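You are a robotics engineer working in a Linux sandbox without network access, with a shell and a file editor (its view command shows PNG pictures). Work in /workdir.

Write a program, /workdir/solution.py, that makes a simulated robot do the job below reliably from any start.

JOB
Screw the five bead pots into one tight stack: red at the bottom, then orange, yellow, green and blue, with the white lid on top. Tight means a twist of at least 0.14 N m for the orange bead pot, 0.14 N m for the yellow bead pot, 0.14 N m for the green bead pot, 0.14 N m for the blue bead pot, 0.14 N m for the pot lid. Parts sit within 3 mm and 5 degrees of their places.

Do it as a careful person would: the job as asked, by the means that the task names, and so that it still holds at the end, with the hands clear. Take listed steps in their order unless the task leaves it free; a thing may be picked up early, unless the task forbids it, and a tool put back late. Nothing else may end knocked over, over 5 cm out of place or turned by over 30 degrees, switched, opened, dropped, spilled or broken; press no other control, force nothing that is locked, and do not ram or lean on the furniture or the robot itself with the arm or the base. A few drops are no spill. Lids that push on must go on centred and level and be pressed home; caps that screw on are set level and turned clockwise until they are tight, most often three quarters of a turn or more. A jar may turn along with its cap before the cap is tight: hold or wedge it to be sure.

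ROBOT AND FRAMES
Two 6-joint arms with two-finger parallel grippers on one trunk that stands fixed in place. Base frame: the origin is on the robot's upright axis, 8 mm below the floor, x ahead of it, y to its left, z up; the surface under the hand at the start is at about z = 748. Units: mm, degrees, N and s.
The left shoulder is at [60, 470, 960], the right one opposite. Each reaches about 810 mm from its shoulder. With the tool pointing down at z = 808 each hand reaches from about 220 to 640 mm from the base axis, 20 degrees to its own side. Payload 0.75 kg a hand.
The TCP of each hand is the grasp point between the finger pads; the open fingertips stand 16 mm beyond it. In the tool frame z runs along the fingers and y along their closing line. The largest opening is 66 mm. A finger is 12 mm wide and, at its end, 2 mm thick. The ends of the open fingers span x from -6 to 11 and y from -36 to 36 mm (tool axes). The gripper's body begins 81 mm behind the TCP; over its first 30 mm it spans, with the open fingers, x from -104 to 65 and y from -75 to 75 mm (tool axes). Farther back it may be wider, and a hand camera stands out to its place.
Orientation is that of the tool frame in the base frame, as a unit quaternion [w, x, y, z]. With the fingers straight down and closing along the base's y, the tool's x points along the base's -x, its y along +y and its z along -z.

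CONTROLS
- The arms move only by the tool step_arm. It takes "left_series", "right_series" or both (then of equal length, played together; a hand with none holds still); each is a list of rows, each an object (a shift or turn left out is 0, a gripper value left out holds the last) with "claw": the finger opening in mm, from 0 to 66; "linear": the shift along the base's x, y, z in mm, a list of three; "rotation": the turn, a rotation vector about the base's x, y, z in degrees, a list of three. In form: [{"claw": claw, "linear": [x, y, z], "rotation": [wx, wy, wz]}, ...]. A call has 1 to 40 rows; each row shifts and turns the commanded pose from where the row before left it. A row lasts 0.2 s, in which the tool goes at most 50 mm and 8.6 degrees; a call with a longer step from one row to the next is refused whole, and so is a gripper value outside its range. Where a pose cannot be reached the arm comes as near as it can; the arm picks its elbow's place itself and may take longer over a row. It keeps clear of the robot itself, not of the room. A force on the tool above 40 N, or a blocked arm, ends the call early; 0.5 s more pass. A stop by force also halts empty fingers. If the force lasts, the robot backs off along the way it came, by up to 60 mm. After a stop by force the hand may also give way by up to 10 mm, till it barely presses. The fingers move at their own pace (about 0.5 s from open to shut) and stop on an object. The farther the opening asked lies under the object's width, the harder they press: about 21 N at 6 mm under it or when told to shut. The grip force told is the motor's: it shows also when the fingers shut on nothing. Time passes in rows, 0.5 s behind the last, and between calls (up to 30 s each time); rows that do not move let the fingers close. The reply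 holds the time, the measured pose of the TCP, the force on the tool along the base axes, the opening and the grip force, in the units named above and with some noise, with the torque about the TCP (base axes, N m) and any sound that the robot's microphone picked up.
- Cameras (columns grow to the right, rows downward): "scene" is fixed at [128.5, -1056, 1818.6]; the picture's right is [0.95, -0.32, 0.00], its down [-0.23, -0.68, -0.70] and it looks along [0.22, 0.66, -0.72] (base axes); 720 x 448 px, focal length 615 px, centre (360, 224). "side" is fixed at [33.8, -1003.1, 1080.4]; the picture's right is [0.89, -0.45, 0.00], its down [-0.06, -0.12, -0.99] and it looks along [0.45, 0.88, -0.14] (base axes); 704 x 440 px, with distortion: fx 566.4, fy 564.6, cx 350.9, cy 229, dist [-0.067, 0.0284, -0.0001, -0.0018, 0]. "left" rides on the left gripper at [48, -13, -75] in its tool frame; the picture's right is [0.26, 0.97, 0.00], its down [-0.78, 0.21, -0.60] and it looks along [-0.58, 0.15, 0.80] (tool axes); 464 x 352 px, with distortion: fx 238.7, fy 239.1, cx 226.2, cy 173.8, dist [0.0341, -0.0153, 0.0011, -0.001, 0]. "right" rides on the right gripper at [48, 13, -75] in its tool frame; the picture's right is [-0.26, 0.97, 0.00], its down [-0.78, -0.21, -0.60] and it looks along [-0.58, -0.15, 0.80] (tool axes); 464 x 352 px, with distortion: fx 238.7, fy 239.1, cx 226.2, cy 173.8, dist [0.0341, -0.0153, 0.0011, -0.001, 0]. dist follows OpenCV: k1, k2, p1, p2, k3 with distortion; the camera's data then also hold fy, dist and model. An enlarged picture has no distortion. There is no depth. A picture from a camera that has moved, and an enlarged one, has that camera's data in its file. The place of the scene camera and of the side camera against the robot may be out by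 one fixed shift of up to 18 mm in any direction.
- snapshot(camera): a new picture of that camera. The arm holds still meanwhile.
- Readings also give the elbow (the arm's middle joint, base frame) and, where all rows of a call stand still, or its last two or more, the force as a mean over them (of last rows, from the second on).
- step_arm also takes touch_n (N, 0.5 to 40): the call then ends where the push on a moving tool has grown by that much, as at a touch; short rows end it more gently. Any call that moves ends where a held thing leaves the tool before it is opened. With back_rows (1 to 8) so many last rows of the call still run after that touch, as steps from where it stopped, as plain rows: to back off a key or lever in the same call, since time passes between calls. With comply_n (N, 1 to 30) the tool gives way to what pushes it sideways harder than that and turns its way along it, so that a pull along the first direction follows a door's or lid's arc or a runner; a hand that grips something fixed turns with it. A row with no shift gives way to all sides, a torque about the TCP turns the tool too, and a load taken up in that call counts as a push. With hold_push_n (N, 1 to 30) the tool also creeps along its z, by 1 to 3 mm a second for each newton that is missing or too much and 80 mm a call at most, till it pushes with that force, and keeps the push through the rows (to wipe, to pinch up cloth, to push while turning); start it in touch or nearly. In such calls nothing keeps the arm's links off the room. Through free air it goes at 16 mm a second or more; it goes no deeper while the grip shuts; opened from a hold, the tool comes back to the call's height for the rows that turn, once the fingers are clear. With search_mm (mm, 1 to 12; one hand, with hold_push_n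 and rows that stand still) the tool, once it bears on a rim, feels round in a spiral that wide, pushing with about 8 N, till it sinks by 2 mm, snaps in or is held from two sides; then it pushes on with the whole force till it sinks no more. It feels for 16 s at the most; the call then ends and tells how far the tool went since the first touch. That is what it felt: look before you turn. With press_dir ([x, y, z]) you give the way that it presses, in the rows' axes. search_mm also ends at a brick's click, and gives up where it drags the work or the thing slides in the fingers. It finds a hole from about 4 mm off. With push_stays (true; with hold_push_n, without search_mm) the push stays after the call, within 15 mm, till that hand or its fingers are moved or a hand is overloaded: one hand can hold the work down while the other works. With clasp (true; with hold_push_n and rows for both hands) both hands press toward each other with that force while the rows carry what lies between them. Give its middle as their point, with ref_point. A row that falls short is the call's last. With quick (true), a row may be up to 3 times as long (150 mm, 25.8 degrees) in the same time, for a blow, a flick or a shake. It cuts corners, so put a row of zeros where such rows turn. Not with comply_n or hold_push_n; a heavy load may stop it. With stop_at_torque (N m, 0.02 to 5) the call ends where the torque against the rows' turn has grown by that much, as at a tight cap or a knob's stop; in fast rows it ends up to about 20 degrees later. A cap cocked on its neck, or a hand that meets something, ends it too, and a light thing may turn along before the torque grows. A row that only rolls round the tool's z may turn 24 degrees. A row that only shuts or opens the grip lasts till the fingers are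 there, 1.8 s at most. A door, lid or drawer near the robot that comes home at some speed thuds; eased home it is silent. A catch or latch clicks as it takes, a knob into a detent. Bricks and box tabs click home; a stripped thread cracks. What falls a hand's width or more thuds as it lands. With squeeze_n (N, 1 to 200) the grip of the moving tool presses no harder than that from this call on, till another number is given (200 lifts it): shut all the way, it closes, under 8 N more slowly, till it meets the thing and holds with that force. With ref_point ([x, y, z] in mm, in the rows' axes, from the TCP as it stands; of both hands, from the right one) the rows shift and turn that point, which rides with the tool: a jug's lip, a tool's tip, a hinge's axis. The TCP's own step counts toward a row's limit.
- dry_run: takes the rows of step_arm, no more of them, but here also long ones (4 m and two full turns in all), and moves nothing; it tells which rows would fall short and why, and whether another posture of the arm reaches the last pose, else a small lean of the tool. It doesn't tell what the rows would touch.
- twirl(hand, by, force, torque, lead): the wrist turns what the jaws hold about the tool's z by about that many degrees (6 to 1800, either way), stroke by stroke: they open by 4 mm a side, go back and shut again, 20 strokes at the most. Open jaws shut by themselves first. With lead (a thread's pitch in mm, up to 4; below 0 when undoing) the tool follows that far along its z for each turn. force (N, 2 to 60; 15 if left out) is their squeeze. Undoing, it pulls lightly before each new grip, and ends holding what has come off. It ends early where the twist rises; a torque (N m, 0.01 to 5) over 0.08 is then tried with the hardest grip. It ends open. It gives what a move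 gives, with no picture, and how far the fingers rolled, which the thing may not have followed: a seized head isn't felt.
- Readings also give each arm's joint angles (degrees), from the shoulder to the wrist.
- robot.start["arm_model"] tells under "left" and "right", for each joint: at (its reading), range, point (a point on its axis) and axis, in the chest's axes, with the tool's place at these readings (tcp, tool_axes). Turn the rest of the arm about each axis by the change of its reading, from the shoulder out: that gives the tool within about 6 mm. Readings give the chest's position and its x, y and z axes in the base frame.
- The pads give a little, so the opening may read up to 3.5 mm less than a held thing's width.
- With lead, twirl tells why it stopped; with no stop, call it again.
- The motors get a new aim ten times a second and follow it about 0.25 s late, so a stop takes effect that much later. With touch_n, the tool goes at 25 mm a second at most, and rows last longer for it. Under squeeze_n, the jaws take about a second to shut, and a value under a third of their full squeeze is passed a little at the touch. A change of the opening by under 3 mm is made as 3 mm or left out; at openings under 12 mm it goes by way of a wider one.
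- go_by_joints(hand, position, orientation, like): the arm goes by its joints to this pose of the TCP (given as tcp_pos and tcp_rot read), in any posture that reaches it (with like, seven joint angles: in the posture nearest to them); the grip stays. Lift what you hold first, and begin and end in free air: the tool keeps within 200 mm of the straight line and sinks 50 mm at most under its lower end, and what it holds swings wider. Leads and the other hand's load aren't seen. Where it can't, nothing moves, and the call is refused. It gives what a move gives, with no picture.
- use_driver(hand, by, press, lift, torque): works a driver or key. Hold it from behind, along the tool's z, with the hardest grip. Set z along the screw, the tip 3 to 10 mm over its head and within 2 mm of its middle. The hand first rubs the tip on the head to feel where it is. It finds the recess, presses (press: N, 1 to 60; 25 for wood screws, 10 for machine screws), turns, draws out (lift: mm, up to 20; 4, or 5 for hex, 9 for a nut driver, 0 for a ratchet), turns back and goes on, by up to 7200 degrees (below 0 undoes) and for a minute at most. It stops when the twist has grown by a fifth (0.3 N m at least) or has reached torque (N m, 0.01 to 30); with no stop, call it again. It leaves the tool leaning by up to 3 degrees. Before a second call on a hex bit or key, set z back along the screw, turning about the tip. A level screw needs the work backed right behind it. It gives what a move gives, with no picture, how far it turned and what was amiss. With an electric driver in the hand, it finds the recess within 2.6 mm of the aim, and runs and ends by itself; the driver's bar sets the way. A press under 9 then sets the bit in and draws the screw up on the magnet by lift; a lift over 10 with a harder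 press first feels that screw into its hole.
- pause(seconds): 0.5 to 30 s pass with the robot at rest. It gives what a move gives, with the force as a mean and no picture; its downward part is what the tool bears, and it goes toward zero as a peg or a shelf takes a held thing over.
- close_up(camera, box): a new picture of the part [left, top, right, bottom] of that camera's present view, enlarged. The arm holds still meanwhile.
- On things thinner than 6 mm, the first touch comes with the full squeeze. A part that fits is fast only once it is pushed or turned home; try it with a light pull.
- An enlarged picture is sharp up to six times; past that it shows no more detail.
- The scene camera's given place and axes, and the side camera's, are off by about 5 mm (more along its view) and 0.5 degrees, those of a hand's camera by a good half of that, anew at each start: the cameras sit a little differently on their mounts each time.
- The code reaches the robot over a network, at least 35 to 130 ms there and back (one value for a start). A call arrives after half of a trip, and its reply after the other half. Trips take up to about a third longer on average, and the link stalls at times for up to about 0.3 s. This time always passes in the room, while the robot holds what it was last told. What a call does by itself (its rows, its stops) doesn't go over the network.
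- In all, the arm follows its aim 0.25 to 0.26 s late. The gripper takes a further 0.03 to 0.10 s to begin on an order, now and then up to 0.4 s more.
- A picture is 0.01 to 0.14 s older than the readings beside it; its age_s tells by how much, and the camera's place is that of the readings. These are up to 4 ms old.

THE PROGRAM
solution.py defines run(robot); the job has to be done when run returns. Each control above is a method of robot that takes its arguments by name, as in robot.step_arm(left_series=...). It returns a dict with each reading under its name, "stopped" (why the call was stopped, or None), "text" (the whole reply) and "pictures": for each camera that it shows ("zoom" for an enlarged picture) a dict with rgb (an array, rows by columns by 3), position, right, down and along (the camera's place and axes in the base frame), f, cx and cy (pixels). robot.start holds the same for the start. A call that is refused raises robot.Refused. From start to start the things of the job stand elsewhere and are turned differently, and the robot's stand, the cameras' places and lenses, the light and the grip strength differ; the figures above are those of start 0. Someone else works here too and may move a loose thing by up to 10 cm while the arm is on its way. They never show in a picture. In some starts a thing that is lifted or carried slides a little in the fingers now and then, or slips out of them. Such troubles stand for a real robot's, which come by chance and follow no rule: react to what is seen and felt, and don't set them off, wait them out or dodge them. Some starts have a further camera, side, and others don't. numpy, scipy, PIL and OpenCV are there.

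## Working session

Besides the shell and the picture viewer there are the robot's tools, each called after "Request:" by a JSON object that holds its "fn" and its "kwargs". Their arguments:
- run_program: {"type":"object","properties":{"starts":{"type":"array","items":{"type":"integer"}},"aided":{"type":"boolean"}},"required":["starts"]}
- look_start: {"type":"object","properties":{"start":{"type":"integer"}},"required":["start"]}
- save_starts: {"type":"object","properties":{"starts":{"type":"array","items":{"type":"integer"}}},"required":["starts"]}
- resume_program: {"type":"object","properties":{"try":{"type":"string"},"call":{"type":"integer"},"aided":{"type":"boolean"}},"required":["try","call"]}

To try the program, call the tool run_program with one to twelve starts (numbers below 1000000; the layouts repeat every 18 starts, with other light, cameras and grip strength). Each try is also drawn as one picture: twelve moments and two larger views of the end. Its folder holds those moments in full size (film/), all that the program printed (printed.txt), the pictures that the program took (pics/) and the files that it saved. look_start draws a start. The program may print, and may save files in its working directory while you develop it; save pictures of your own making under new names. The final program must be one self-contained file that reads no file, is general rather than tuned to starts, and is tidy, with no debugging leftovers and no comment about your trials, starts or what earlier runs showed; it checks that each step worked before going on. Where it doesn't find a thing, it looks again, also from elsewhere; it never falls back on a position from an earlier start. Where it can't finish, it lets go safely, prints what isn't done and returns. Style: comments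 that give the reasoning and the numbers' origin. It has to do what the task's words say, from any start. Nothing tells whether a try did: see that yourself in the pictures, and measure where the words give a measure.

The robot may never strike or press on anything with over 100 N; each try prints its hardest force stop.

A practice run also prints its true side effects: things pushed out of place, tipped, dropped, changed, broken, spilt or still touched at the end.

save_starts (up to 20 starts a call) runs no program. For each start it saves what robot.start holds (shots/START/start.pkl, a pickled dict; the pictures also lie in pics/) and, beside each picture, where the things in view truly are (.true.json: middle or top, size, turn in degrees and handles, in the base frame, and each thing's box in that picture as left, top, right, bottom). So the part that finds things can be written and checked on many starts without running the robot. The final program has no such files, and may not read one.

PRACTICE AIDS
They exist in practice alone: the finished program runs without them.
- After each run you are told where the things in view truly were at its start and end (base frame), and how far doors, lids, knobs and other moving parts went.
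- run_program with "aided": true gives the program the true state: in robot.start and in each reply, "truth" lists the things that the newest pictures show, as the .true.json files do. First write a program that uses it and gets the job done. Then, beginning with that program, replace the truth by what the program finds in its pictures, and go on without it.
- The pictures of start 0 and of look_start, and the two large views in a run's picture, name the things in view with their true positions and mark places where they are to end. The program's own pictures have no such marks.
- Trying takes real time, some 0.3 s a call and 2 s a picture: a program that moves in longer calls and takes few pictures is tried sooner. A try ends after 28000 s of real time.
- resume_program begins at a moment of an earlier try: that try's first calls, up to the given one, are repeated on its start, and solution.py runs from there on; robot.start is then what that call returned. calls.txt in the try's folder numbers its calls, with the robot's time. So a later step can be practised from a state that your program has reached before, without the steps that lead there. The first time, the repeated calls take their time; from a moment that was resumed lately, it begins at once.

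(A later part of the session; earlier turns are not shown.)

View /workdir/m_scene.png

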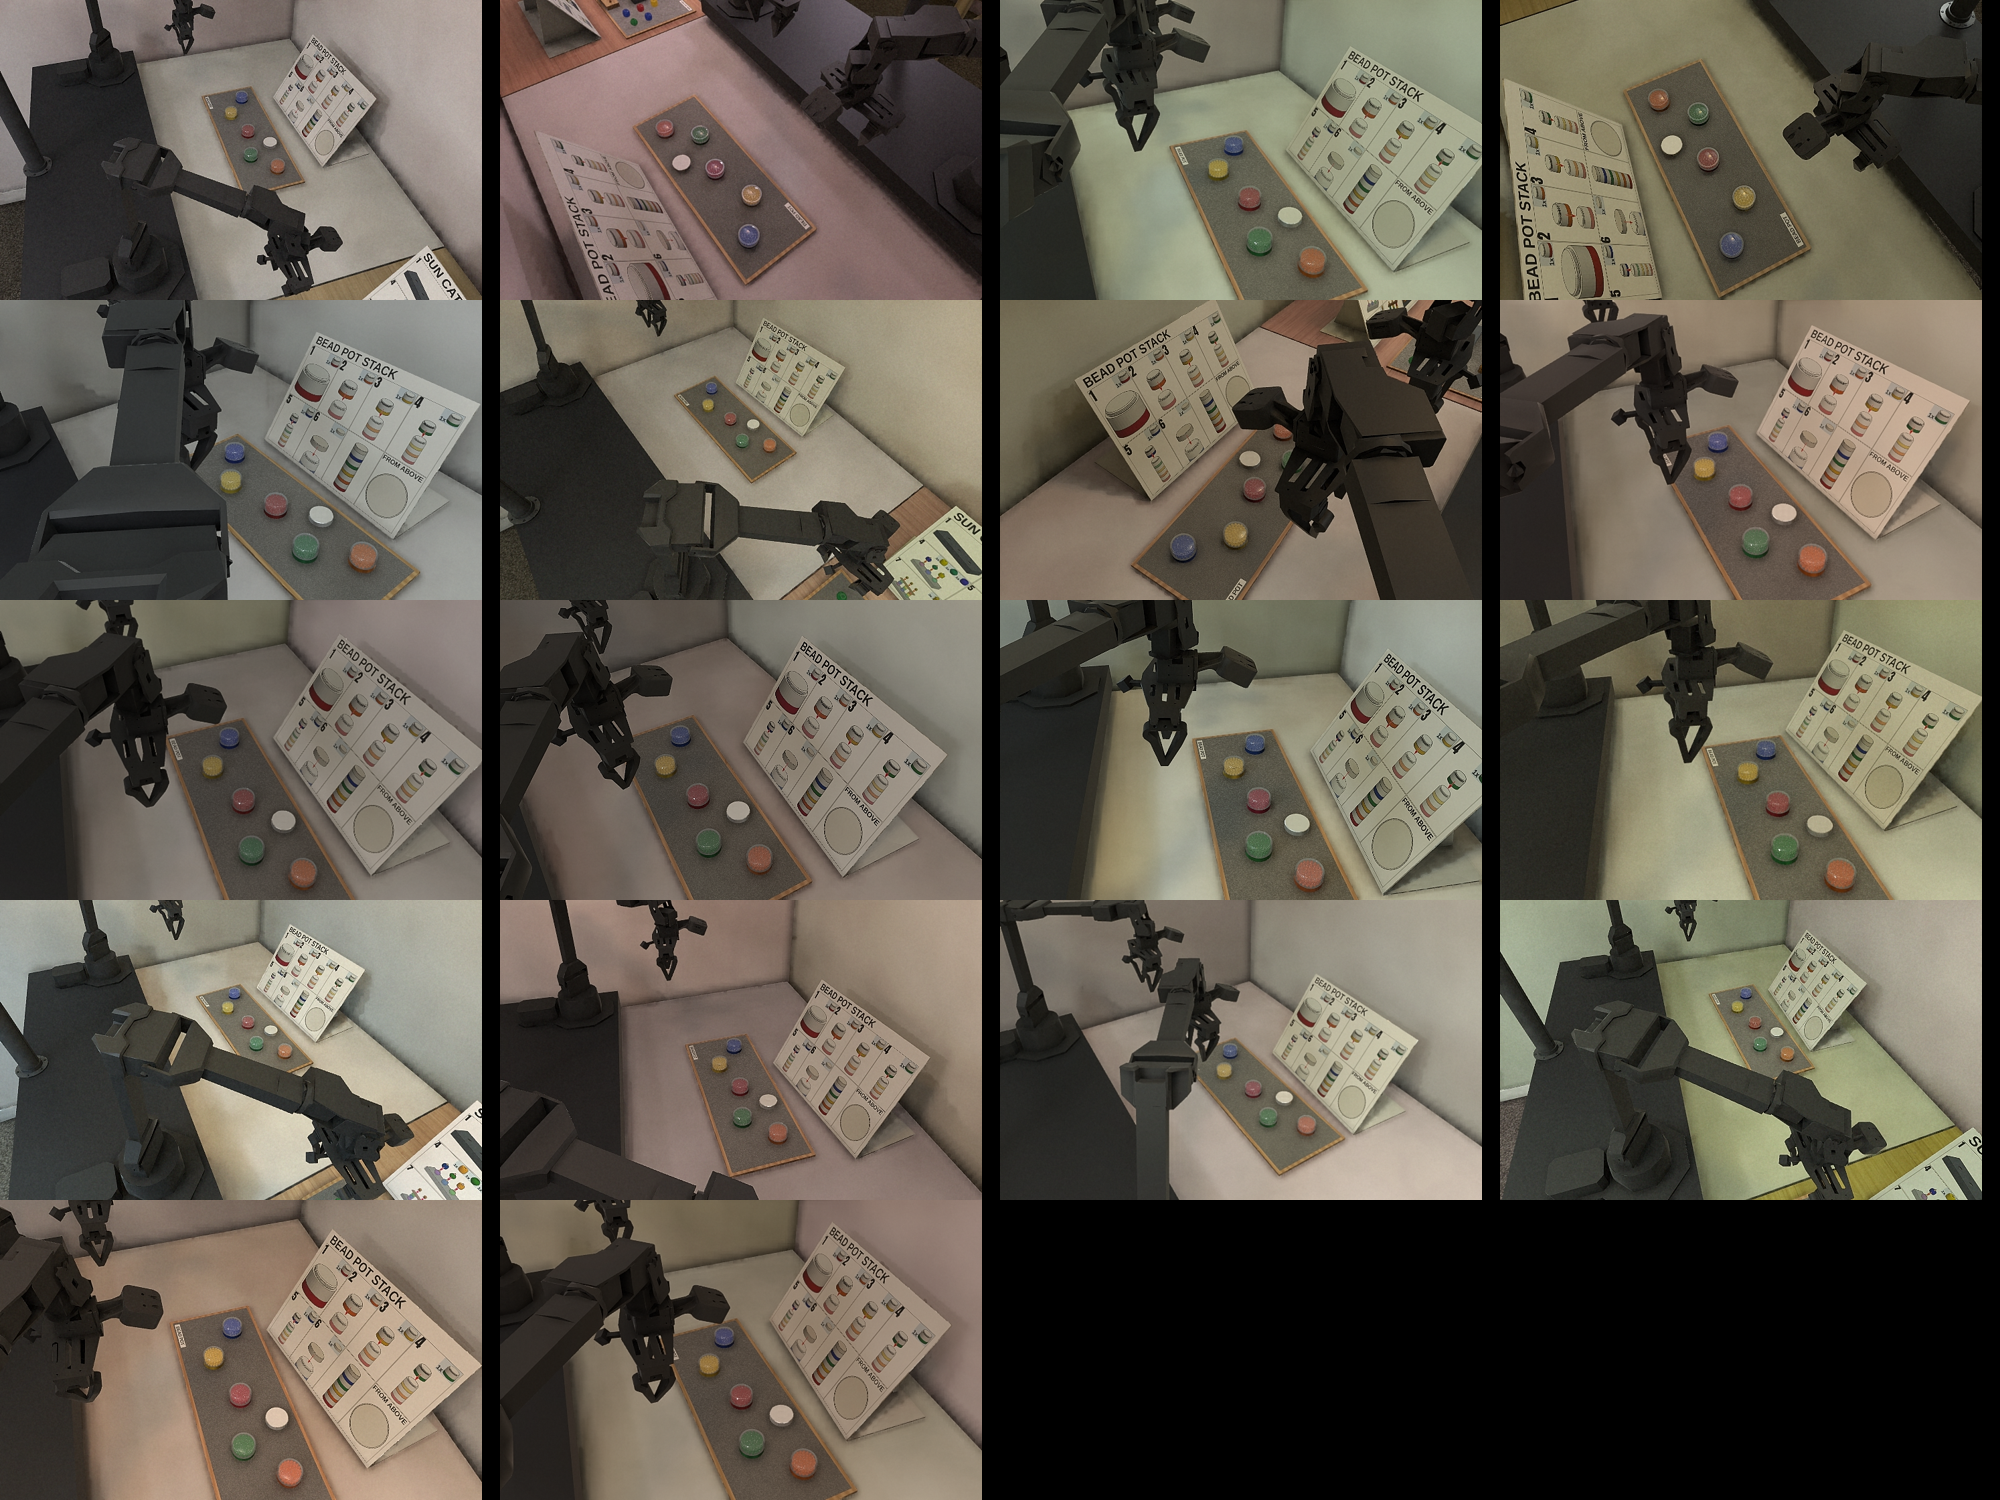

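View /workdir/m_side.png

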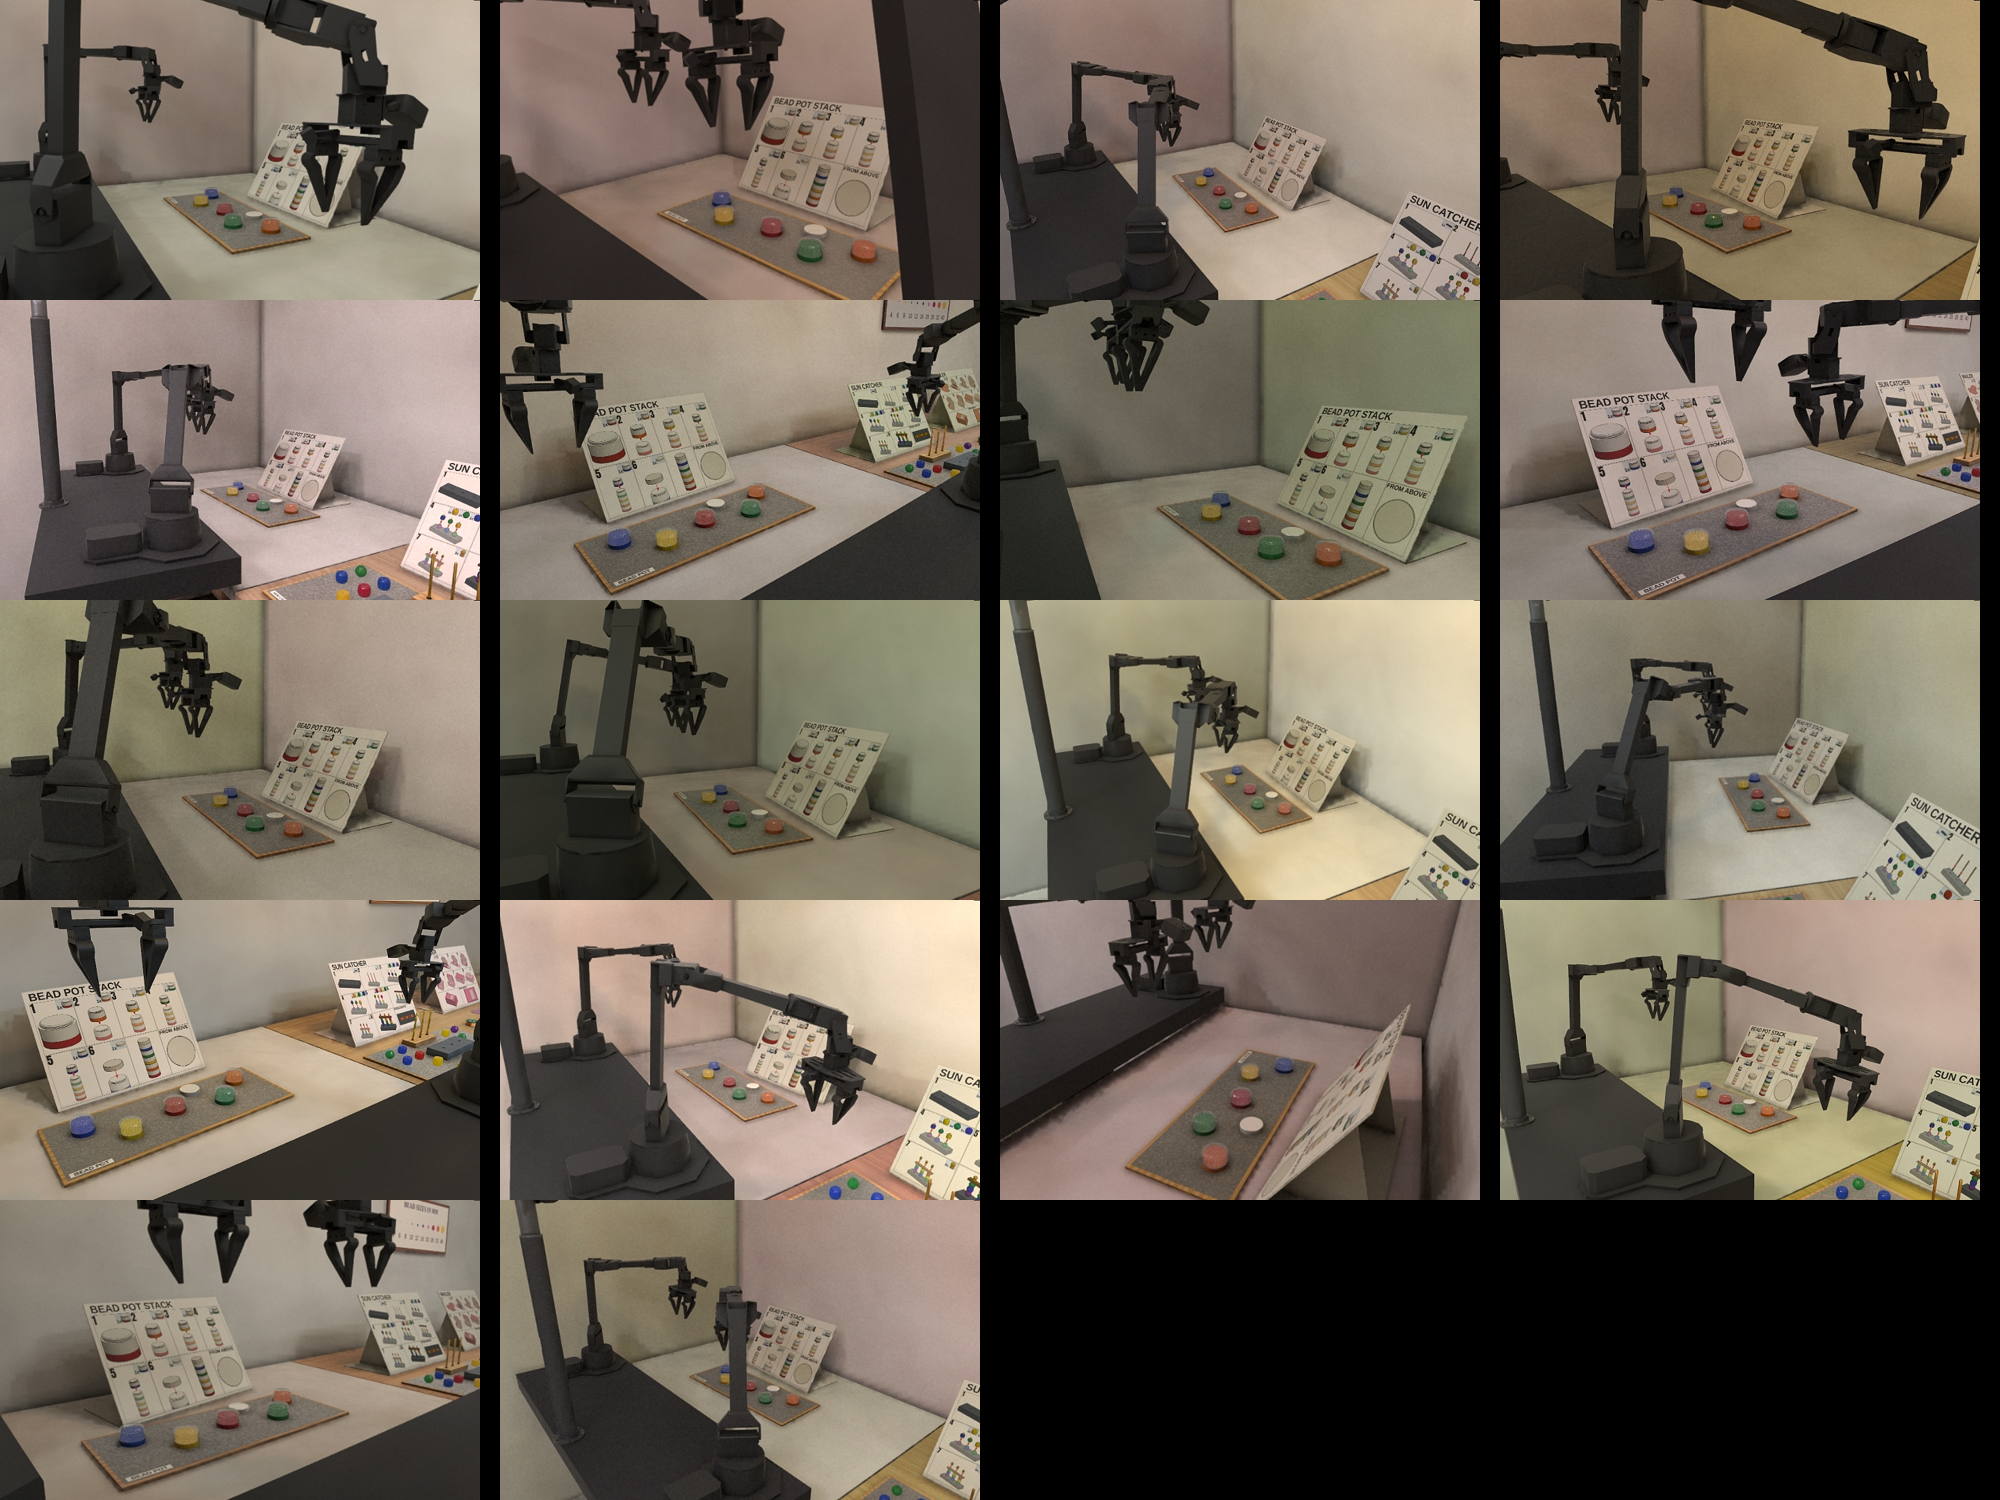

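```bash
cd /workdir; cat shots/7/pics/000_side.true.json | python3 -c "
import json,sys
for t in json.load(sys.stdin)['things']: print(t)"
cat > solution.py <<'E'
import numpy as np
def run(robot):
    print([m for m in dir(robot) if not m.startswith('_')])
    print(robot.start.keys())
    print(robot.start.get('truth'))
    r=robot.close_up(camera='side',box=[100,110,400,340])
    print(r['text']); print({k:v for k,v in r['pictures']['zoom'].items() if k!='rgb'}, r['pictures']['zoom']['rgb'].shape)
    r=robot.close_up(camera='side',box=[110,150,230,250])
    r=robot.close_up(camera='side',box=[190,210,320,310])
    r=robot.close_up(camera='side',box=[180,315,315,390])
    print({k:v for k,v in r['pictures']['zoom'].items() if k!='rgb'}, r['pictures']['zoom']['rgb'].shape)
    r=robot.close_up(camera='side',box=[320,270,440,345])
    r=robot.step_arm(left_series=[{'linear':[0,0,0]}])
    print(r['text']); print(r.keys(), r['pictures'].keys()); print(r.get('truth'))
E
```

```text
{'name': 'red bead pot', 'centre': [504.0, 18.0, 764.0], 'size': [50.0, 50.0, 34.0], 'yaw': -85.0, 'tilt': 0, 'foot_top_z': [747.0, 781.0], 'box': [330, 303, 365, 338]}
{'name': 'orange bead pot', 'centre': [563.0, -177.0, 764.0], 'size': [50.0, 50.0, 34.0], 'yaw': -85.0, 'tilt': 0, 'foot_top_z': [747.0, 781.0], 'box': [410, 267, 440, 295]}
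{'name': 'yellow bead pot', 'centre': [463.0, 135.0, 764.0], 'size': [50.0, 50.0, 34.0], 'yaw': -85.0, 'tilt': 0, 'foot_top_z': [747.0, 781.0], 'box': [268, 334, 308, 375]}
{'name': 'green bead pot', 'centre': [486.0, -104.0, 764.0], 'size': [50.0, 50.0, 34.0], 'yaw': -85.0, 'tilt': 0, 'foot_top_z': [747.0, 781.0], 'box': [404, 290, 437, 322]}
{'name': 'blue bead pot', 'centre': [525.0, 221.0, 764.0], 'size': [50.0, 50.0, 34.0], 'yaw': -85.0, 'tilt': 0, 'foot_top_z': [747.0, 781.0], 'box': [186, 332, 227, 372]}
{'name': 'pot lid', 'centre': [571.0, -51.0, 753.0], 'size': [50.0, 50.0, 12.0], 'yaw': -85.0, 'tilt': 0, 'foot_top_z': [747.0, 759.0], 'box': [346, 292, 377, 311]}
{'name': 'bead pot board', 'centre': [504.0, 18.0, 743.0], 'size': [560.0, 220.0, 8.0], 'yaw': -85.0, 'tilt': 0, 'foot_top_z': [739.0, 747.0], 'box': [128, 269, 526, 449]}
```

Request:
{"fn": "run_program", "kwargs": {"starts": [7], "aided": true}}

```text
start 7: the program ran to its end; ended at 2 s after 6 calls; force stops 0; side effects: none; picture: runs/002_start7/film.png
truly, at the start (base frame, mm): red bead pot middle [504.0, 18.0, 764.0], turned -85.0 degrees; orange bead pot middle [563.0, -177.0, 764.0], turned -85.0 degrees; yellow bead pot middle [463.0, 135.0, 764.0], turned -85.0 degrees; green bead pot middle [486.0, -104.0, 764.0], turned -85.0 degrees; blue bead pot middle [525.0, 221.0, 764.0], turned -85.0 degrees; pot lid middle [571.0, -51.0, 753.0], turned -85.0 degrees; bead pot board middle [504.0, 18.0, 743.0], turned -85.0 degrees
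truly, at the end (base frame, mm): red bead pot middle [504.0, 18.0, 764.0], turned -85.0 degrees; orange bead pot middle [563.0, -177.0, 764.0], turned -85.0 degrees; yellow bead pot middle [463.0, 135.0, 764.0], turned -85.0 degrees; green bead pot middle [486.0, -104.0, 764.0], turned -85.0 degrees; blue bead pot middle [525.0, 221.0, 764.0], turned -85.0 degrees; pot lid middle [571.0, -51.0, 753.0], turned -85.0 degrees; bead pot board middle [504.0, 18.0, 743.0], turned -85.0 degrees
49, -0.8385,  0.    ]), 'down': array([-0.2373,  0.1542, -0.9591]), 'along': array([ 0.8043, -0.5226, -0.2829]), 'f': 2921.4, 'cx': 889.1, 'cy': -422.8, 'age_s': 0.115} (442, 704, 3)
t: 1.5
left_tcp_pos: [306.8, 177.6, 1088.8]
left_tcp_rot: [-0.007, 0.001, 1.0, 0.008]
left_ft_force: [-0.3, -0.2, 0.2]
left_mean force: [0.05, 0.56, -0.18]
left_moment: [-0.01, -0.03, 0.01]
left_gripper_width: 66.0
left_gripper_force: 0.1
left_joint angles: [49.8, 5.7, 0.0, 77.4, 0.0, 98.1, 49.7]
left_elbow: [116.8, 401.9, 1253.1]
right_tcp_pos: [344.4, -70.0, 967.9]
right_tcp_rot: [-0.006, -0.003, 1.0, -0.009]
right_ft_force: [1.2, -0.4, 0.8]
right_mean force: [0.59, 0.81, 0.5]
right_moment: [0.01, 0.07, 0.02]
right_gripper_width: 66.0
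right_gripper_force: 0.1
right_joint angles: [54.6, 28.7, 0.0, 66.4, 0.0, 86.2, 54.1]
right_elbow: [174.1, -310.1, 1195.0]
left joints allow a turn about the tool's z of: [220.0, -120.0]
chest position: [-0.1, 0.0, 960.0]
chest axes: [[1.0, 0.0, 0.0], [0.0, 1.0, 0.0], [0.0, 0.0, 1.0]]
dict_keys(['stopped', 'text', 't', 'left_tcp_pos', 'left_tcp_rot', 'left_ft_force', 'left_mean force', 'left_moment', 'left_gripper_width', 'left_gripper_force', 'left_joint angles', 'left_elbow', 'right_tcp_pos', 'right_tcp_rot', 'right_ft_force', 'right_mean force', 'right_moment', 'right_gripper_width', 'right_gripper_force', 'right_joint angles', 'right_elbow', "left joints allow a turn about the tool's z of", 'chest position', 'chest axes', 'truth', 'pictures']) dict_keys([])
[{'name': 'red bead pot', 'centre': [504.0, 18.0, 764.0], 'size': [50.0, 50.0, 34.0], 'yaw': -85.0, 'tilt': 0, 'foot_top_z': [747.0, 781.0]}, {'name': 'orange bead pot', 'centre': [563.0, -177.0, 764.0], 'size': [50.0, 50.0, 34.0], 'yaw': -85.0, 'tilt': 0, 'foot_top_z': [747.0, 781.0]}, {'name': 'yellow bead pot', 'centre': [463.0, 135.0, 764.0], 'size': [50.0, 50.0, 34.0], 'yaw': -85.0, 'tilt': 0, 'foot_top_z': [747.0, 781.0]}, {'name': 'green bead pot', 'centre': [486.0, -104.0, 764.0], 'size': [50.0, 50.0, 34.0], 'yaw': -85.0, 'tilt': 0, 'foot_top_z': [747.0, 781.0]}, {'name': 'blue bead pot', 'centre': [525.0, 221.0, 764.0], 'size': [50.0, 50.0, 34.0], 'yaw': -85.0, 'tilt': 0, 'foot_top_z': [747.0, 781.0]}, {'name': 'pot lid', 'centre': [571.0, -51.0, 753.0], 'size': [50.0, 50.0, 12.0], 'yaw': -85.0, 'tilt': 0, 'foot_top_z': [747.0, 759.0]}, {'name': 'bead pot board', 'centre': [504.0, 18.0, 743.0], 'size': [560.0, 220.0, 8.0], 'yaw': -85.0, 'tilt': 0, 'foot_top_z': [739.0, 747.0]}]
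```

```bash
cd /workdir; ls -R runs/002_start7; cat runs/002_start7/calls.txt; head -c 1500 runs/002_start7/printed.txt
cat > mont.py <<'E'
import sys
from PIL import Image
out=sys.argv[1]; n=int(sys.argv[2]); sc=float(sys.argv[3]); fs=sys.argv[4:]
from PIL import ImageDraw
ims=[Image.open(f).convert('RGB') for f in fs]
ims=[i.resize((int(i.width*sc),int(i.height*sc)),Image.LANCZOS) for i in ims]
w=max(i.width for i in ims);h=max(i.height for i in ims)
W=Image.new('RGB',(w*n,h*((len(ims)+n-1)//n)))
for k,i in enumerate(ims):
    ImageDraw.Draw(i).text((3,3),fs[k].split('/')[-1][:-4],fill=(255,255,0))
    W.paste(i,((k%n)*w,(k//n)*h))
W.save(out)
E
python3 mont.py m.png 2 1 runs/002_start7/pics/*zoom*.png
```

```text
runs/002_start7:
calls.txt
film
film.png
pics
printed.txt
solution.py

runs/002_start7/film:
00_0s.png
01_0s.png
02_0s.png
03_0s.png
04_0s.png
05_0s.png
06_2s.png
07_2s.png
08_2s.png
09_2s.png
10_2s.png
11_2s.png

runs/002_start7/pics:
000_left.json
000_left.png
000_right.json
000_right.png
000_scene.json
000_scene.png
000_side.json
000_side.png
001_zoom.json
001_zoom.png
002_zoom.json
002_zoom.png
003_zoom.json
003_zoom.png
004_zoom.json
004_zoom.png
005_zoom.json
005_zoom.png
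1 0.1 s close_up
2 0.2 s close_up
3 0.4 s close_up
4 0.5 s close_up
5 0.7 s close_up
6 1.5 s step_arm
['Refused', 'start']
dict_keys(['stopped', 'text', 't', 'left_tcp_pos', 'left_tcp_rot', 'left_ft_force', 'left_moment', 'left_gripper_width', 'left_gripper_force', 'left_joint angles', 'left_elbow', 'right_tcp_pos', 'right_tcp_rot', 'right_ft_force', 'right_moment', 'right_gripper_width', 'right_gripper_force', 'right_joint angles', 'right_elbow', 'chest position', 'chest axes', 'truth', 'pictures', 'arm_model'])
[{'name': 'red bead pot', 'centre': [504.0, 18.0, 764.0], 'size': [50.0, 50.0, 34.0], 'yaw': -85.0, 'tilt': 0, 'foot_top_z': [747.0, 781.0]}, {'name': 'orange bead pot', 'centre': [563.0, -177.0, 764.0], 'size': [50.0, 50.0, 34.0], 'yaw': -85.0, 'tilt': 0, 'foot_top_z': [747.0, 781.0]}, {'name': 'yellow bead pot', 'centre': [463.0, 135.0, 764.0], 'size': [50.0, 50.0, 34.0], 'yaw': -85.0, 'tilt': 0, 'foot_top_z': [747.0, 781.0]}, {'name': 'green bead pot', 'centre': [486.0, -104.0, 764.0], 'size': [50.0, 50.0, 34.0], 'yaw': -85.0, 'tilt': 0, 'foot_top_z': [747.0, 781.0]}, {'name': 'blue bead pot', 'centre': [525.0, 221.0, 764.0], 'size': [50.0, 50.0, 34.0], 'yaw': -85.0, 'tilt': 0, 'foot_top_z': [747.0, 781.0]}, {'name': 'pot lid', 'centre': [571.0, -51.0, 753.0], 'size': [50.0, 50.0, 12.0], 'yaw': -85.0, 'tilt': 0, 'foot_top_z': [747.0, 759.0]}, {'name': 'bead pot board', 'centre': [504.0, 18.0, 743.0], 'size': [560.0, 220.0, 8.0], 'yaw': -85.0, 'tilt': 0, 'foot_top_z': [739.0, 747.0]}]
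1.89 times; it has an f, cx and cy of its own
{'position': array([-135.6,  426.1,
```

View /workdir/m.png

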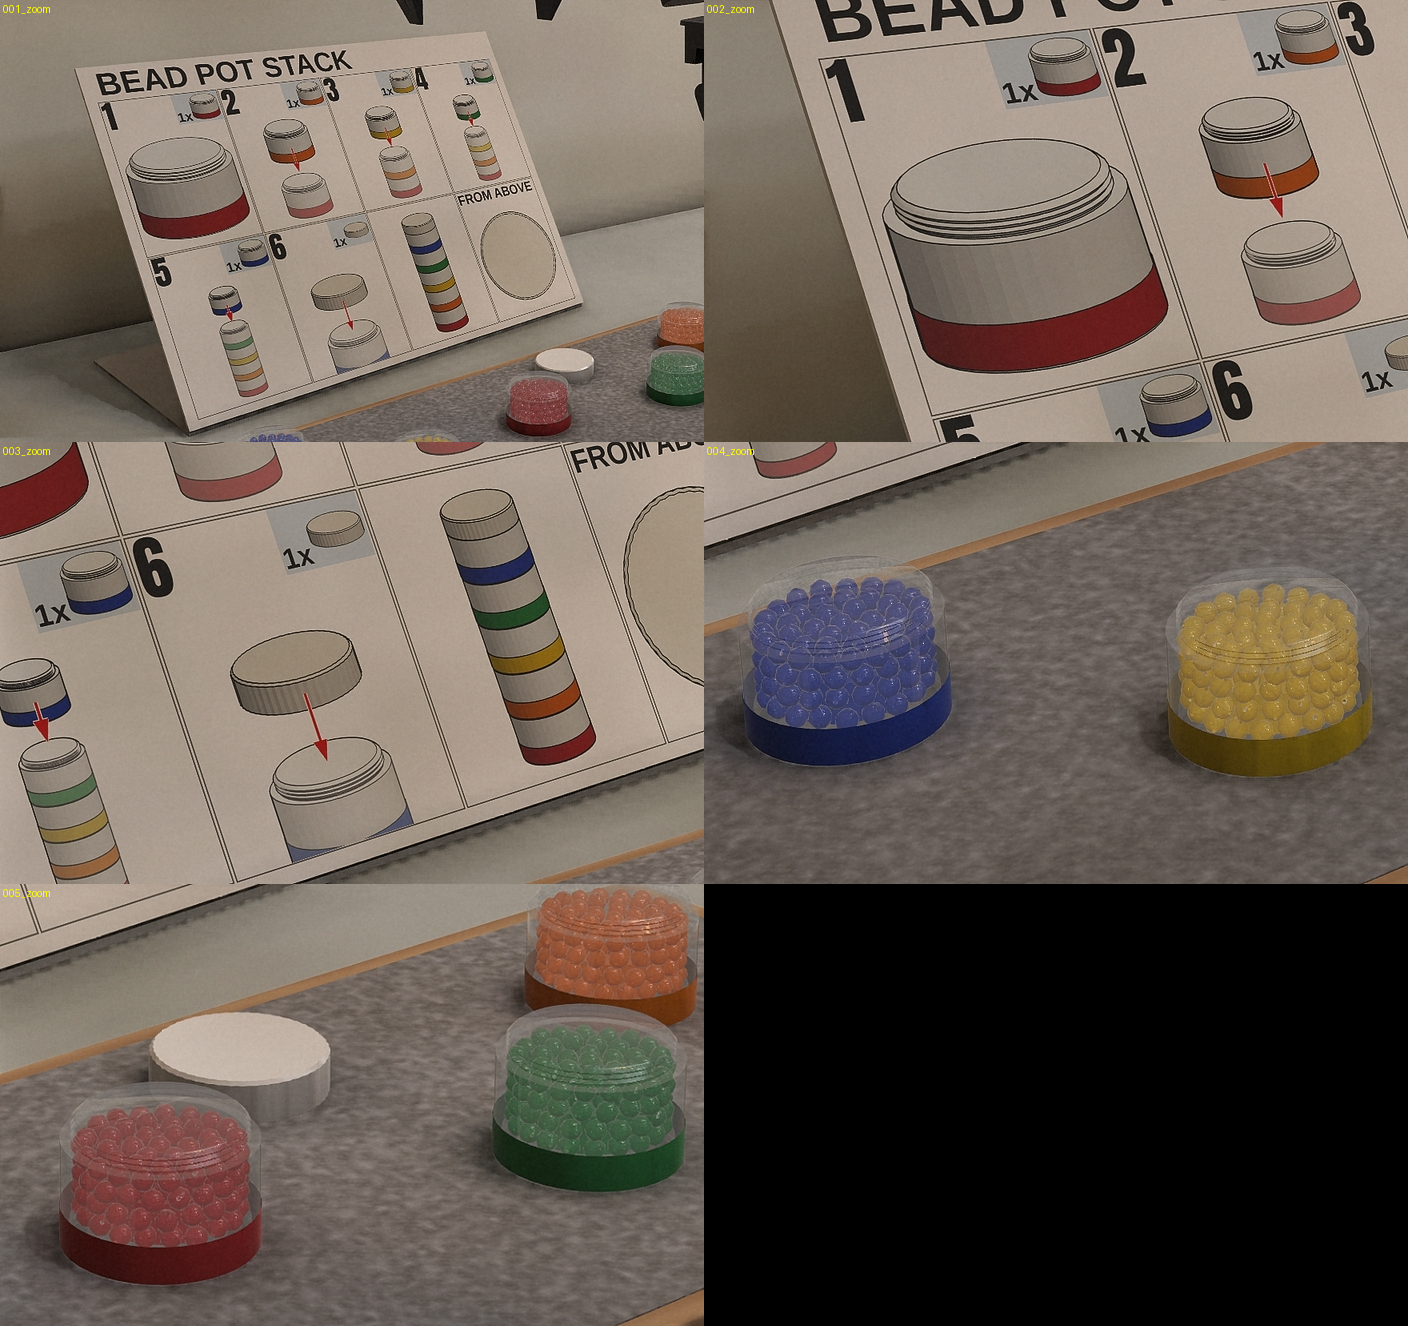

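```bash
cd /workdir; mkdir -p dev; cat > dev/lib0.py <<'E'
import numpy as np, pickle, time
from scipy.spatial.transform import Rotation as Rot
np.set_printoptions(precision=2,suppress=True,linewidth=200)
DOWN=Rot.from_matrix(np.diag([-1.,1,-1]))
SH={'left':np.array([60,470,960.]),'right':np.array([60,-470,960.])}
def rz(a): return Rot.from_euler('z',a,degrees=True)
def rv(v): return Rot.from_rotvec(v,degrees=True)
class B:
    def __init__(s,robot):
        s.r=robot; s.last=robot.start; s.log=[]; s.truth={}
        s.note('start',{},robot.start)
    def note(s,name,kw,r):
        if 'left_tcp_pos' in r: s.last=r
        for t in r.get('truth') or []: s.truth[t['name']]=t
        s.log.append((name,kw,{k:v for k,v in r.items()},{k:v for k,v in s.last.items() if k not in('pictures','text')}))
    def call(s,name,**kw):
        r=getattr(s.r,name)(**kw); s.note(name,kw,r)
        if r.get('stopped'): print('  STOPPED',name,r['stopped'])
        return r
    def save(s): pickle.dump(s.log,open('log.pkl','wb'))
    def pos(s,h): return np.array(s.last[h+'_tcp_pos'])
    def rot(s,h): return Rot.from_quat(s.last[h+'_tcp_rot'],scalar_first=True)
    def T(s,n):
        for k,t in s.truth.items():
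            if n in k and 'pot' in k: return t
    def ts(s,*ns): return ' | '.join('%s %s y%d t%s'%(n[:3],[int(v) for v in s.T(n)['centre']],s.T(n)['yaw'],s.T(n)['tilt']) for n in ns)
    def st(s,h,tag=''):
        r=s.last
        print(tag,'#%d'%(len(s.log)-1),'p',s.pos(h),'z',np.degrees(s.rot(h).apply([0,0,1])[:2]),'F',r.get(h+'_mean force',r[h+'_ft_force']),'M',r[h+'_moment'],'w',r[h+'_gripper_width'],r[h+'_gripper_force'],'j7',r[h+'_joint angles'][6])
    def rel(s,h,d=(0,0,0),w=(0,0,0),claw=None,v=30,wv=8,hold=0,**kw):
        d=np.array(d,float);w=np.array(w,float)
        n=max(1,int(np.ceil(max(np.linalg.norm(d)/v,np.linalg.norm(w)/wv))))
        rows=[{'linear':(d/n).tolist(),'rotation':(w/n).tolist()} for i in range(n)]+[{'linear':[0,0,0]}]*hold
        if claw is not None: rows[0]['claw']=claw
        while rows:
            r=s.call('step_arm',**{h+'_series':rows[:40]},**kw); rows=rows[40:]
            if r['stopped']: break
        return r
    def go(s,h,p,R=None,it=1,**kw):
        for i in range(it):
            w=(0,0,0) if R is None else (R*s.rot(h).inv()).as_rotvec(degrees=True)
            r=s.rel(h,np.array(p)-s.pos(h),w,**kw)
        return r
    def claw(s,h,c,**kw): return s.call('step_arm',**{h+'_series':[{'claw':c}]},**kw)
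    def snap(s,c): return s.call('snapshot',camera=c)['pictures'][c]
    def zoom_at(s,c,P,half=60):
        p=s.r.start['pictures'][c] if c in s.r.start['pictures'] else s.cams(c)
        d=np.array(P)-p['position']; z=d@p['along']
        u=p['cx']+p['f']*(d@p['right'])/z; v=p['cy']+p['f']*(d@p['down'])/z
        H,W=p['rgb'].shape[:2]; hv=half*H/W
        u=np.clip(u,half,W-half); v=np.clip(v,hv,H-hv)
        return s.call('close_up',camera=c,box=[int(u-half),int(v-hv),int(u+half),int(v+hv)])['pictures']['zoom']
    def cams(s,c):
        if not hasattr(s,'_c'): s._c={}
        if c not in s._c: s._c[c]=s.snap(c)
        return s._c[c]
def extra(r):
    return [l for l in r['text'].split('\n') if not l.startswith(('left_','right_','chest','t:'))]
def run(robot):
    b=B(robot)
    try: main(b)
    finally: b.save()
E
cat > dev/e1.py <<'E'
def main(b):
    h='left'
    y=np.array(b.T('yellow')['centre'])
    for dz in (150,80,40):
        for i in range(3):
            b.go(h,y+[0,0,dz],DOWN); b.st(h,str(y+[0,0,dz]))
        b.snap(h)
    b.zoom_at('side',y+[0,0,20]); b.zoom_at('scene',y+[0,0,20])
    b.call('close_up',camera=h,box=[116,20,348,196])
    for i in range(6):
        b.rel(h,[1,0,0]); b.st(h,'+x')
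    for i in range(8):
        b.rel(h,[-1,0,0]); b.st(h,'-x')
    b.go(h,y+[0,0,80],DOWN,it=2)
    for i in range(3):
        r=b.rel(h,w=[0,0,-60],wv=20); b.st(h,'roll'); b.snap(h)
    print(extra(r))
    b.zoom_at('side',y+[0,0,140],200)
    for i in range(3):
        r=b.rel(h,w=[0,0,90],wv=20); b.st(h,'roll'); b.snap(h)
        b.zoom_at('side',y+[0,0,140],200)
E
cat dev/lib0.py dev/e1.py > solution.py
```

```text
(no output)
```

Request:
{"fn": "run_program", "kwargs": {"starts": [7], "aided": true}}

```text
start 7: the program ran to its end; ended at 35 s after 47 calls; force stops 0; side effects: none; picture: runs/003_start7/film.png
truly, at the start (base frame, mm): red bead pot middle [504.0, 18.0, 764.0], turned -85.0 degrees; orange bead pot middle [563.0, -177.0, 764.0], turned -85.0 degrees; yellow bead pot middle [463.0, 135.0, 764.0], turned -85.0 degrees; green bead pot middle [486.0, -104.0, 764.0], turned -85.0 degrees; blue bead pot middle [525.0, 221.0, 764.0], turned -85.0 degrees; pot lid middle [571.0, -51.0, 753.0], turned -85.0 degrees; bead pot board middle [504.0, 18.0, 743.0], turned -85.0 degrees
truly, at the end (base frame, mm): red bead pot middle [504.0, 18.0, 764.0], turned -85.0 degrees; orange bead pot middle [563.0, -177.0, 764.0], turned -85.0 degrees; yellow bead pot middle [463.0, 135.0, 764.0], turned -85.0 degrees; green bead pot middle [486.0, -104.0, 764.0], turned -85.0 degrees; blue bead pot middle [525.0, 221.0, 764.0], turned -85.0 degrees; pot lid middle [571.0, -51.0, 753.0], turned -85.0 degrees; bead pot board middle [504.0, 18.0, 743.0], turned -85.0 degrees; pot stack leaflet middle [769.0, 55.0, 872.0], turned -80.0 degrees
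808.9] z [ 0.35 -0.34] F [0.6, -1.3, 1.1] M [0.0, 0.0, -0.02] w 66.0 0.1 j7 40.2
[463. 135. 804.] #10 p [462.4 135.6 801.1] z [ 0.12 -0.23] F [1.2, -1.9, 0.3] M [0.02, -0.01, 0.01] w 66.0 0.0 j7 40.2
[463. 135. 804.] #11 p [460.2 137.3 801.9] z [-0.57  0.46] F [-3.9, 3.4, -0.1] M [0.0, -0.01, 0.03] w 66.0 0.1 j7 39.9
+x #16 p [460.6 137.3 802.7] z [-0.57  0.46] F [-4.3, 2.2, 0.7] M [-0.06, -0.02, 0.04] w 66.0 0.1 j7 39.9
+x #17 p [461.  136.8 802.2] z [-0.57  0.46] F [-4.5, 3.0, 0.0] M [-0.04, 0.0, 0.06] w 66.0 0.1 j7 39.9
+x #18 p [461.9 136.  802.2] z [-0.57  0.46] F [-4.2, 3.0, 1.0] M [-0.01, 0.0, 0.07] w 66.0 0.1 j7 39.7
+x #19 p [462.6 135.5 801.3] z [-0.57  0.46] F [-4.6, 2.3, -0.2] M [-0.03, 0.01, 0.04] w 66.0 0.0 j7 39.6
+x #20 p [463.2 134.9 801.8] z [-0.57  0.46] F [-3.0, 3.0, 0.9] M [-0.02, -0.02, 0.07] w 66.0 0.0 j7 39.6
+x #21 p [464.4 135.1 802.1] z [-0.57  0.46] F [-4.3, 2.9, 0.1] M [0.0, 0.01, 0.03] w 66.0 0.0 j7 39.4
-x #22 p [465.2 134.5 802.1] z [-0.34  0.34] F [-1.4, 1.9, -0.5] M [0.02, 0.01, 0.0] w 66.0 0.1 j7 39.4
-x #23 p [465.7 134.1 802.1] z [-0.34  0.23] F [1.2, -1.5, 0.3] M [0.05, 0.04, 0.04] w 66.0 0.0 j7 39.4
-x #24 p [465.8 134.4 802. ] z [-0.23  0.23] F [2.4, -1.6, 1.3] M [0.05, 0.02, 0.0] w 66.0 0.0 j7 39.4
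-x #25 p [464.4 135.2 800.5] z [-0.46  0.46] F [1.6, -1.7, -0.1] M [0.01, 0.04, -0.01] w 66.0 0.0 j7 39.4
-x #26 p [464.4 135.2 800.4] z [-0.46  0.46] F [2.0, -1.0, 0.0] M [0.02, 0.05, 0.01] w 66.0 0.1 j7 39.4
-x #27 p [463.1 136.4 798.6] z [-0.57  0.46] F [3.6, -1.7, -0.4] M [0.04, 0.0, -0.01] w 66.0 0.0 j7 39.4
-x #28 p [461.8 137.6 795.9] z [-0.8   0.57] F [3.1, -2.5, -1.0] M [0.01, 0.01, -0.04] w 66.0 0.0 j7 39.4
-x #29 p [460.9 138.3 794.8] z [-0.8   0.69] F [2.1, -2.5, -1.6] M [0.03, 0.0, -0.03] w 66.0 0.1 j7 39.4
roll #32 p [461.9 128.7 854.9] z [-1.79 -1.75] F [-2.4, 2.0, 0.2] M [0.03, -0.03, 0.04] w 66.0 0.0 j7 -20.9
roll #34 p [463.7 128.7 857.8] z [-3.93 -0.32] F [-4.4, 3.0, 0.1] M [0.0, 0.0, 0.03] w 66.0 0.1 j7 -80.7
roll #36 p [466.9 131.8 858.4] z [-3.58  2.59] F [-4.8, 4.0, 0.3] M [-0.02, -0.03, 0.05] w 66.0 0.0 j7 -139.3
["left joints allow a turn about the tool's z of: [30.0, -310.0]"]
roll #39 p [463.8 127.2 848. ] z [-3.49 -1.2 ] F [4.7, -3.2, -1.0] M [0.01, -0.02, -0.02] w 66.0 0.0 j7 -52.2
roll #42 p [467.5 132.5 847.6] z [ 0.57 -0.69] F [3.2, -1.8, -0.9] M [-0.04, 0.02, -0.02] w 66.0 0.0 j7 39.5
roll #45 p [467.2 133.5 857.9] z [0.82 3.24] F [-3.7, 3.8, 1.4] M [-0.02, -0.02, 0.0] w 66.0 0.1 j7 131.3
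```

```bash
cd /workdir; head -9 runs/003_start7/printed.txt; ls runs/003_start7 runs/003_start7/pics | grep -v json | tr '\n' ' '; cd runs/003_start7/pics; python3 /workdir/mont.py /workdir/m.png 3 0.9 $(ls *.png | grep -v ^000 | sed -n '1,6p;9,10p;12p;14p')
```

```text
[463. 135. 914.] #1 p [457.9 137.9 911.8] z [-0.69  0.34] F [-3.8, 2.7, -0.5] M [0.0, 0.05, 0.05] w 66.0 0.1 j7 39.8
[463. 135. 914.] #2 p [463.1 134.7 913.7] z [ 0.23 -0.23] F [-4.6, 2.6, -1.0] M [-0.04, -0.02, 0.07] w 66.0 0.0 j7 39.8
[463. 135. 914.] #3 p [463.4 134.4 913.5] z [ 0.23 -0.23] F [-4.2, 3.1, -1.0] M [0.01, -0.06, 0.03] w 66.0 0.1 j7 39.3
[463. 135. 844.] #5 p [464.2 134.5 850.1] z [ 0.57 -0.34] F [1.0, 0.0, 0.6] M [0.02, 0.04, -0.01] w 66.0 0.1 j7 39.5
[463. 135. 844.] #6 p [463.1 135.7 842.7] z [0.12 0.23] F [-0.5, 0.3, 0.2] M [0.02, -0.03, -0.04] w 66.0 0.0 j7 39.6
[463. 135. 844.] #7 p [460.7 136.6 840.5] z [-0.69  0.46] F [-5.0, 2.9, -1.0] M [0.0, -0.05, -0.05] w 66.0 0.1 j7 39.6
[463. 135. 804.] #9 p [465.8 132.4 808.9] z [ 0.35 -0.34] F [0.6, -1.3, 1.1] M [0.0, 0.0, -0.02] w 66.0 0.1 j7 40.2
[463. 135. 804.] #10 p [462.4 135.6 801.1] z [ 0.12 -0.23] F [1.2, -1.9, 0.3] M [0.02, -0.01, 0.01] w 66.0 0.0 j7 40.2
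[463. 135. 804.] #11 p [460.2 137.3 801.9] z [-0.57  0.46] F [-3.9, 3.4, -0.1] M [0.0, -0.01, 0.03] w 66.0 0.1 j7 39.9
runs/003_start7: calls.txt film film.png log.pkl pics printed.txt solution.py  runs/003_start7/pics: 000_left.png 000_right.png 000_scene.png 000_side.png 004_left.png 009_left.png 013_left.png 014_zoom.png 015_zoom.png 016_zoom.png 037_left.png 040_left.png 042_left.png 043_zoom.png 045_left.png 046_zoom.png 049_left.png 050_zoom.png 052_left.png 053_zoom.png 
```

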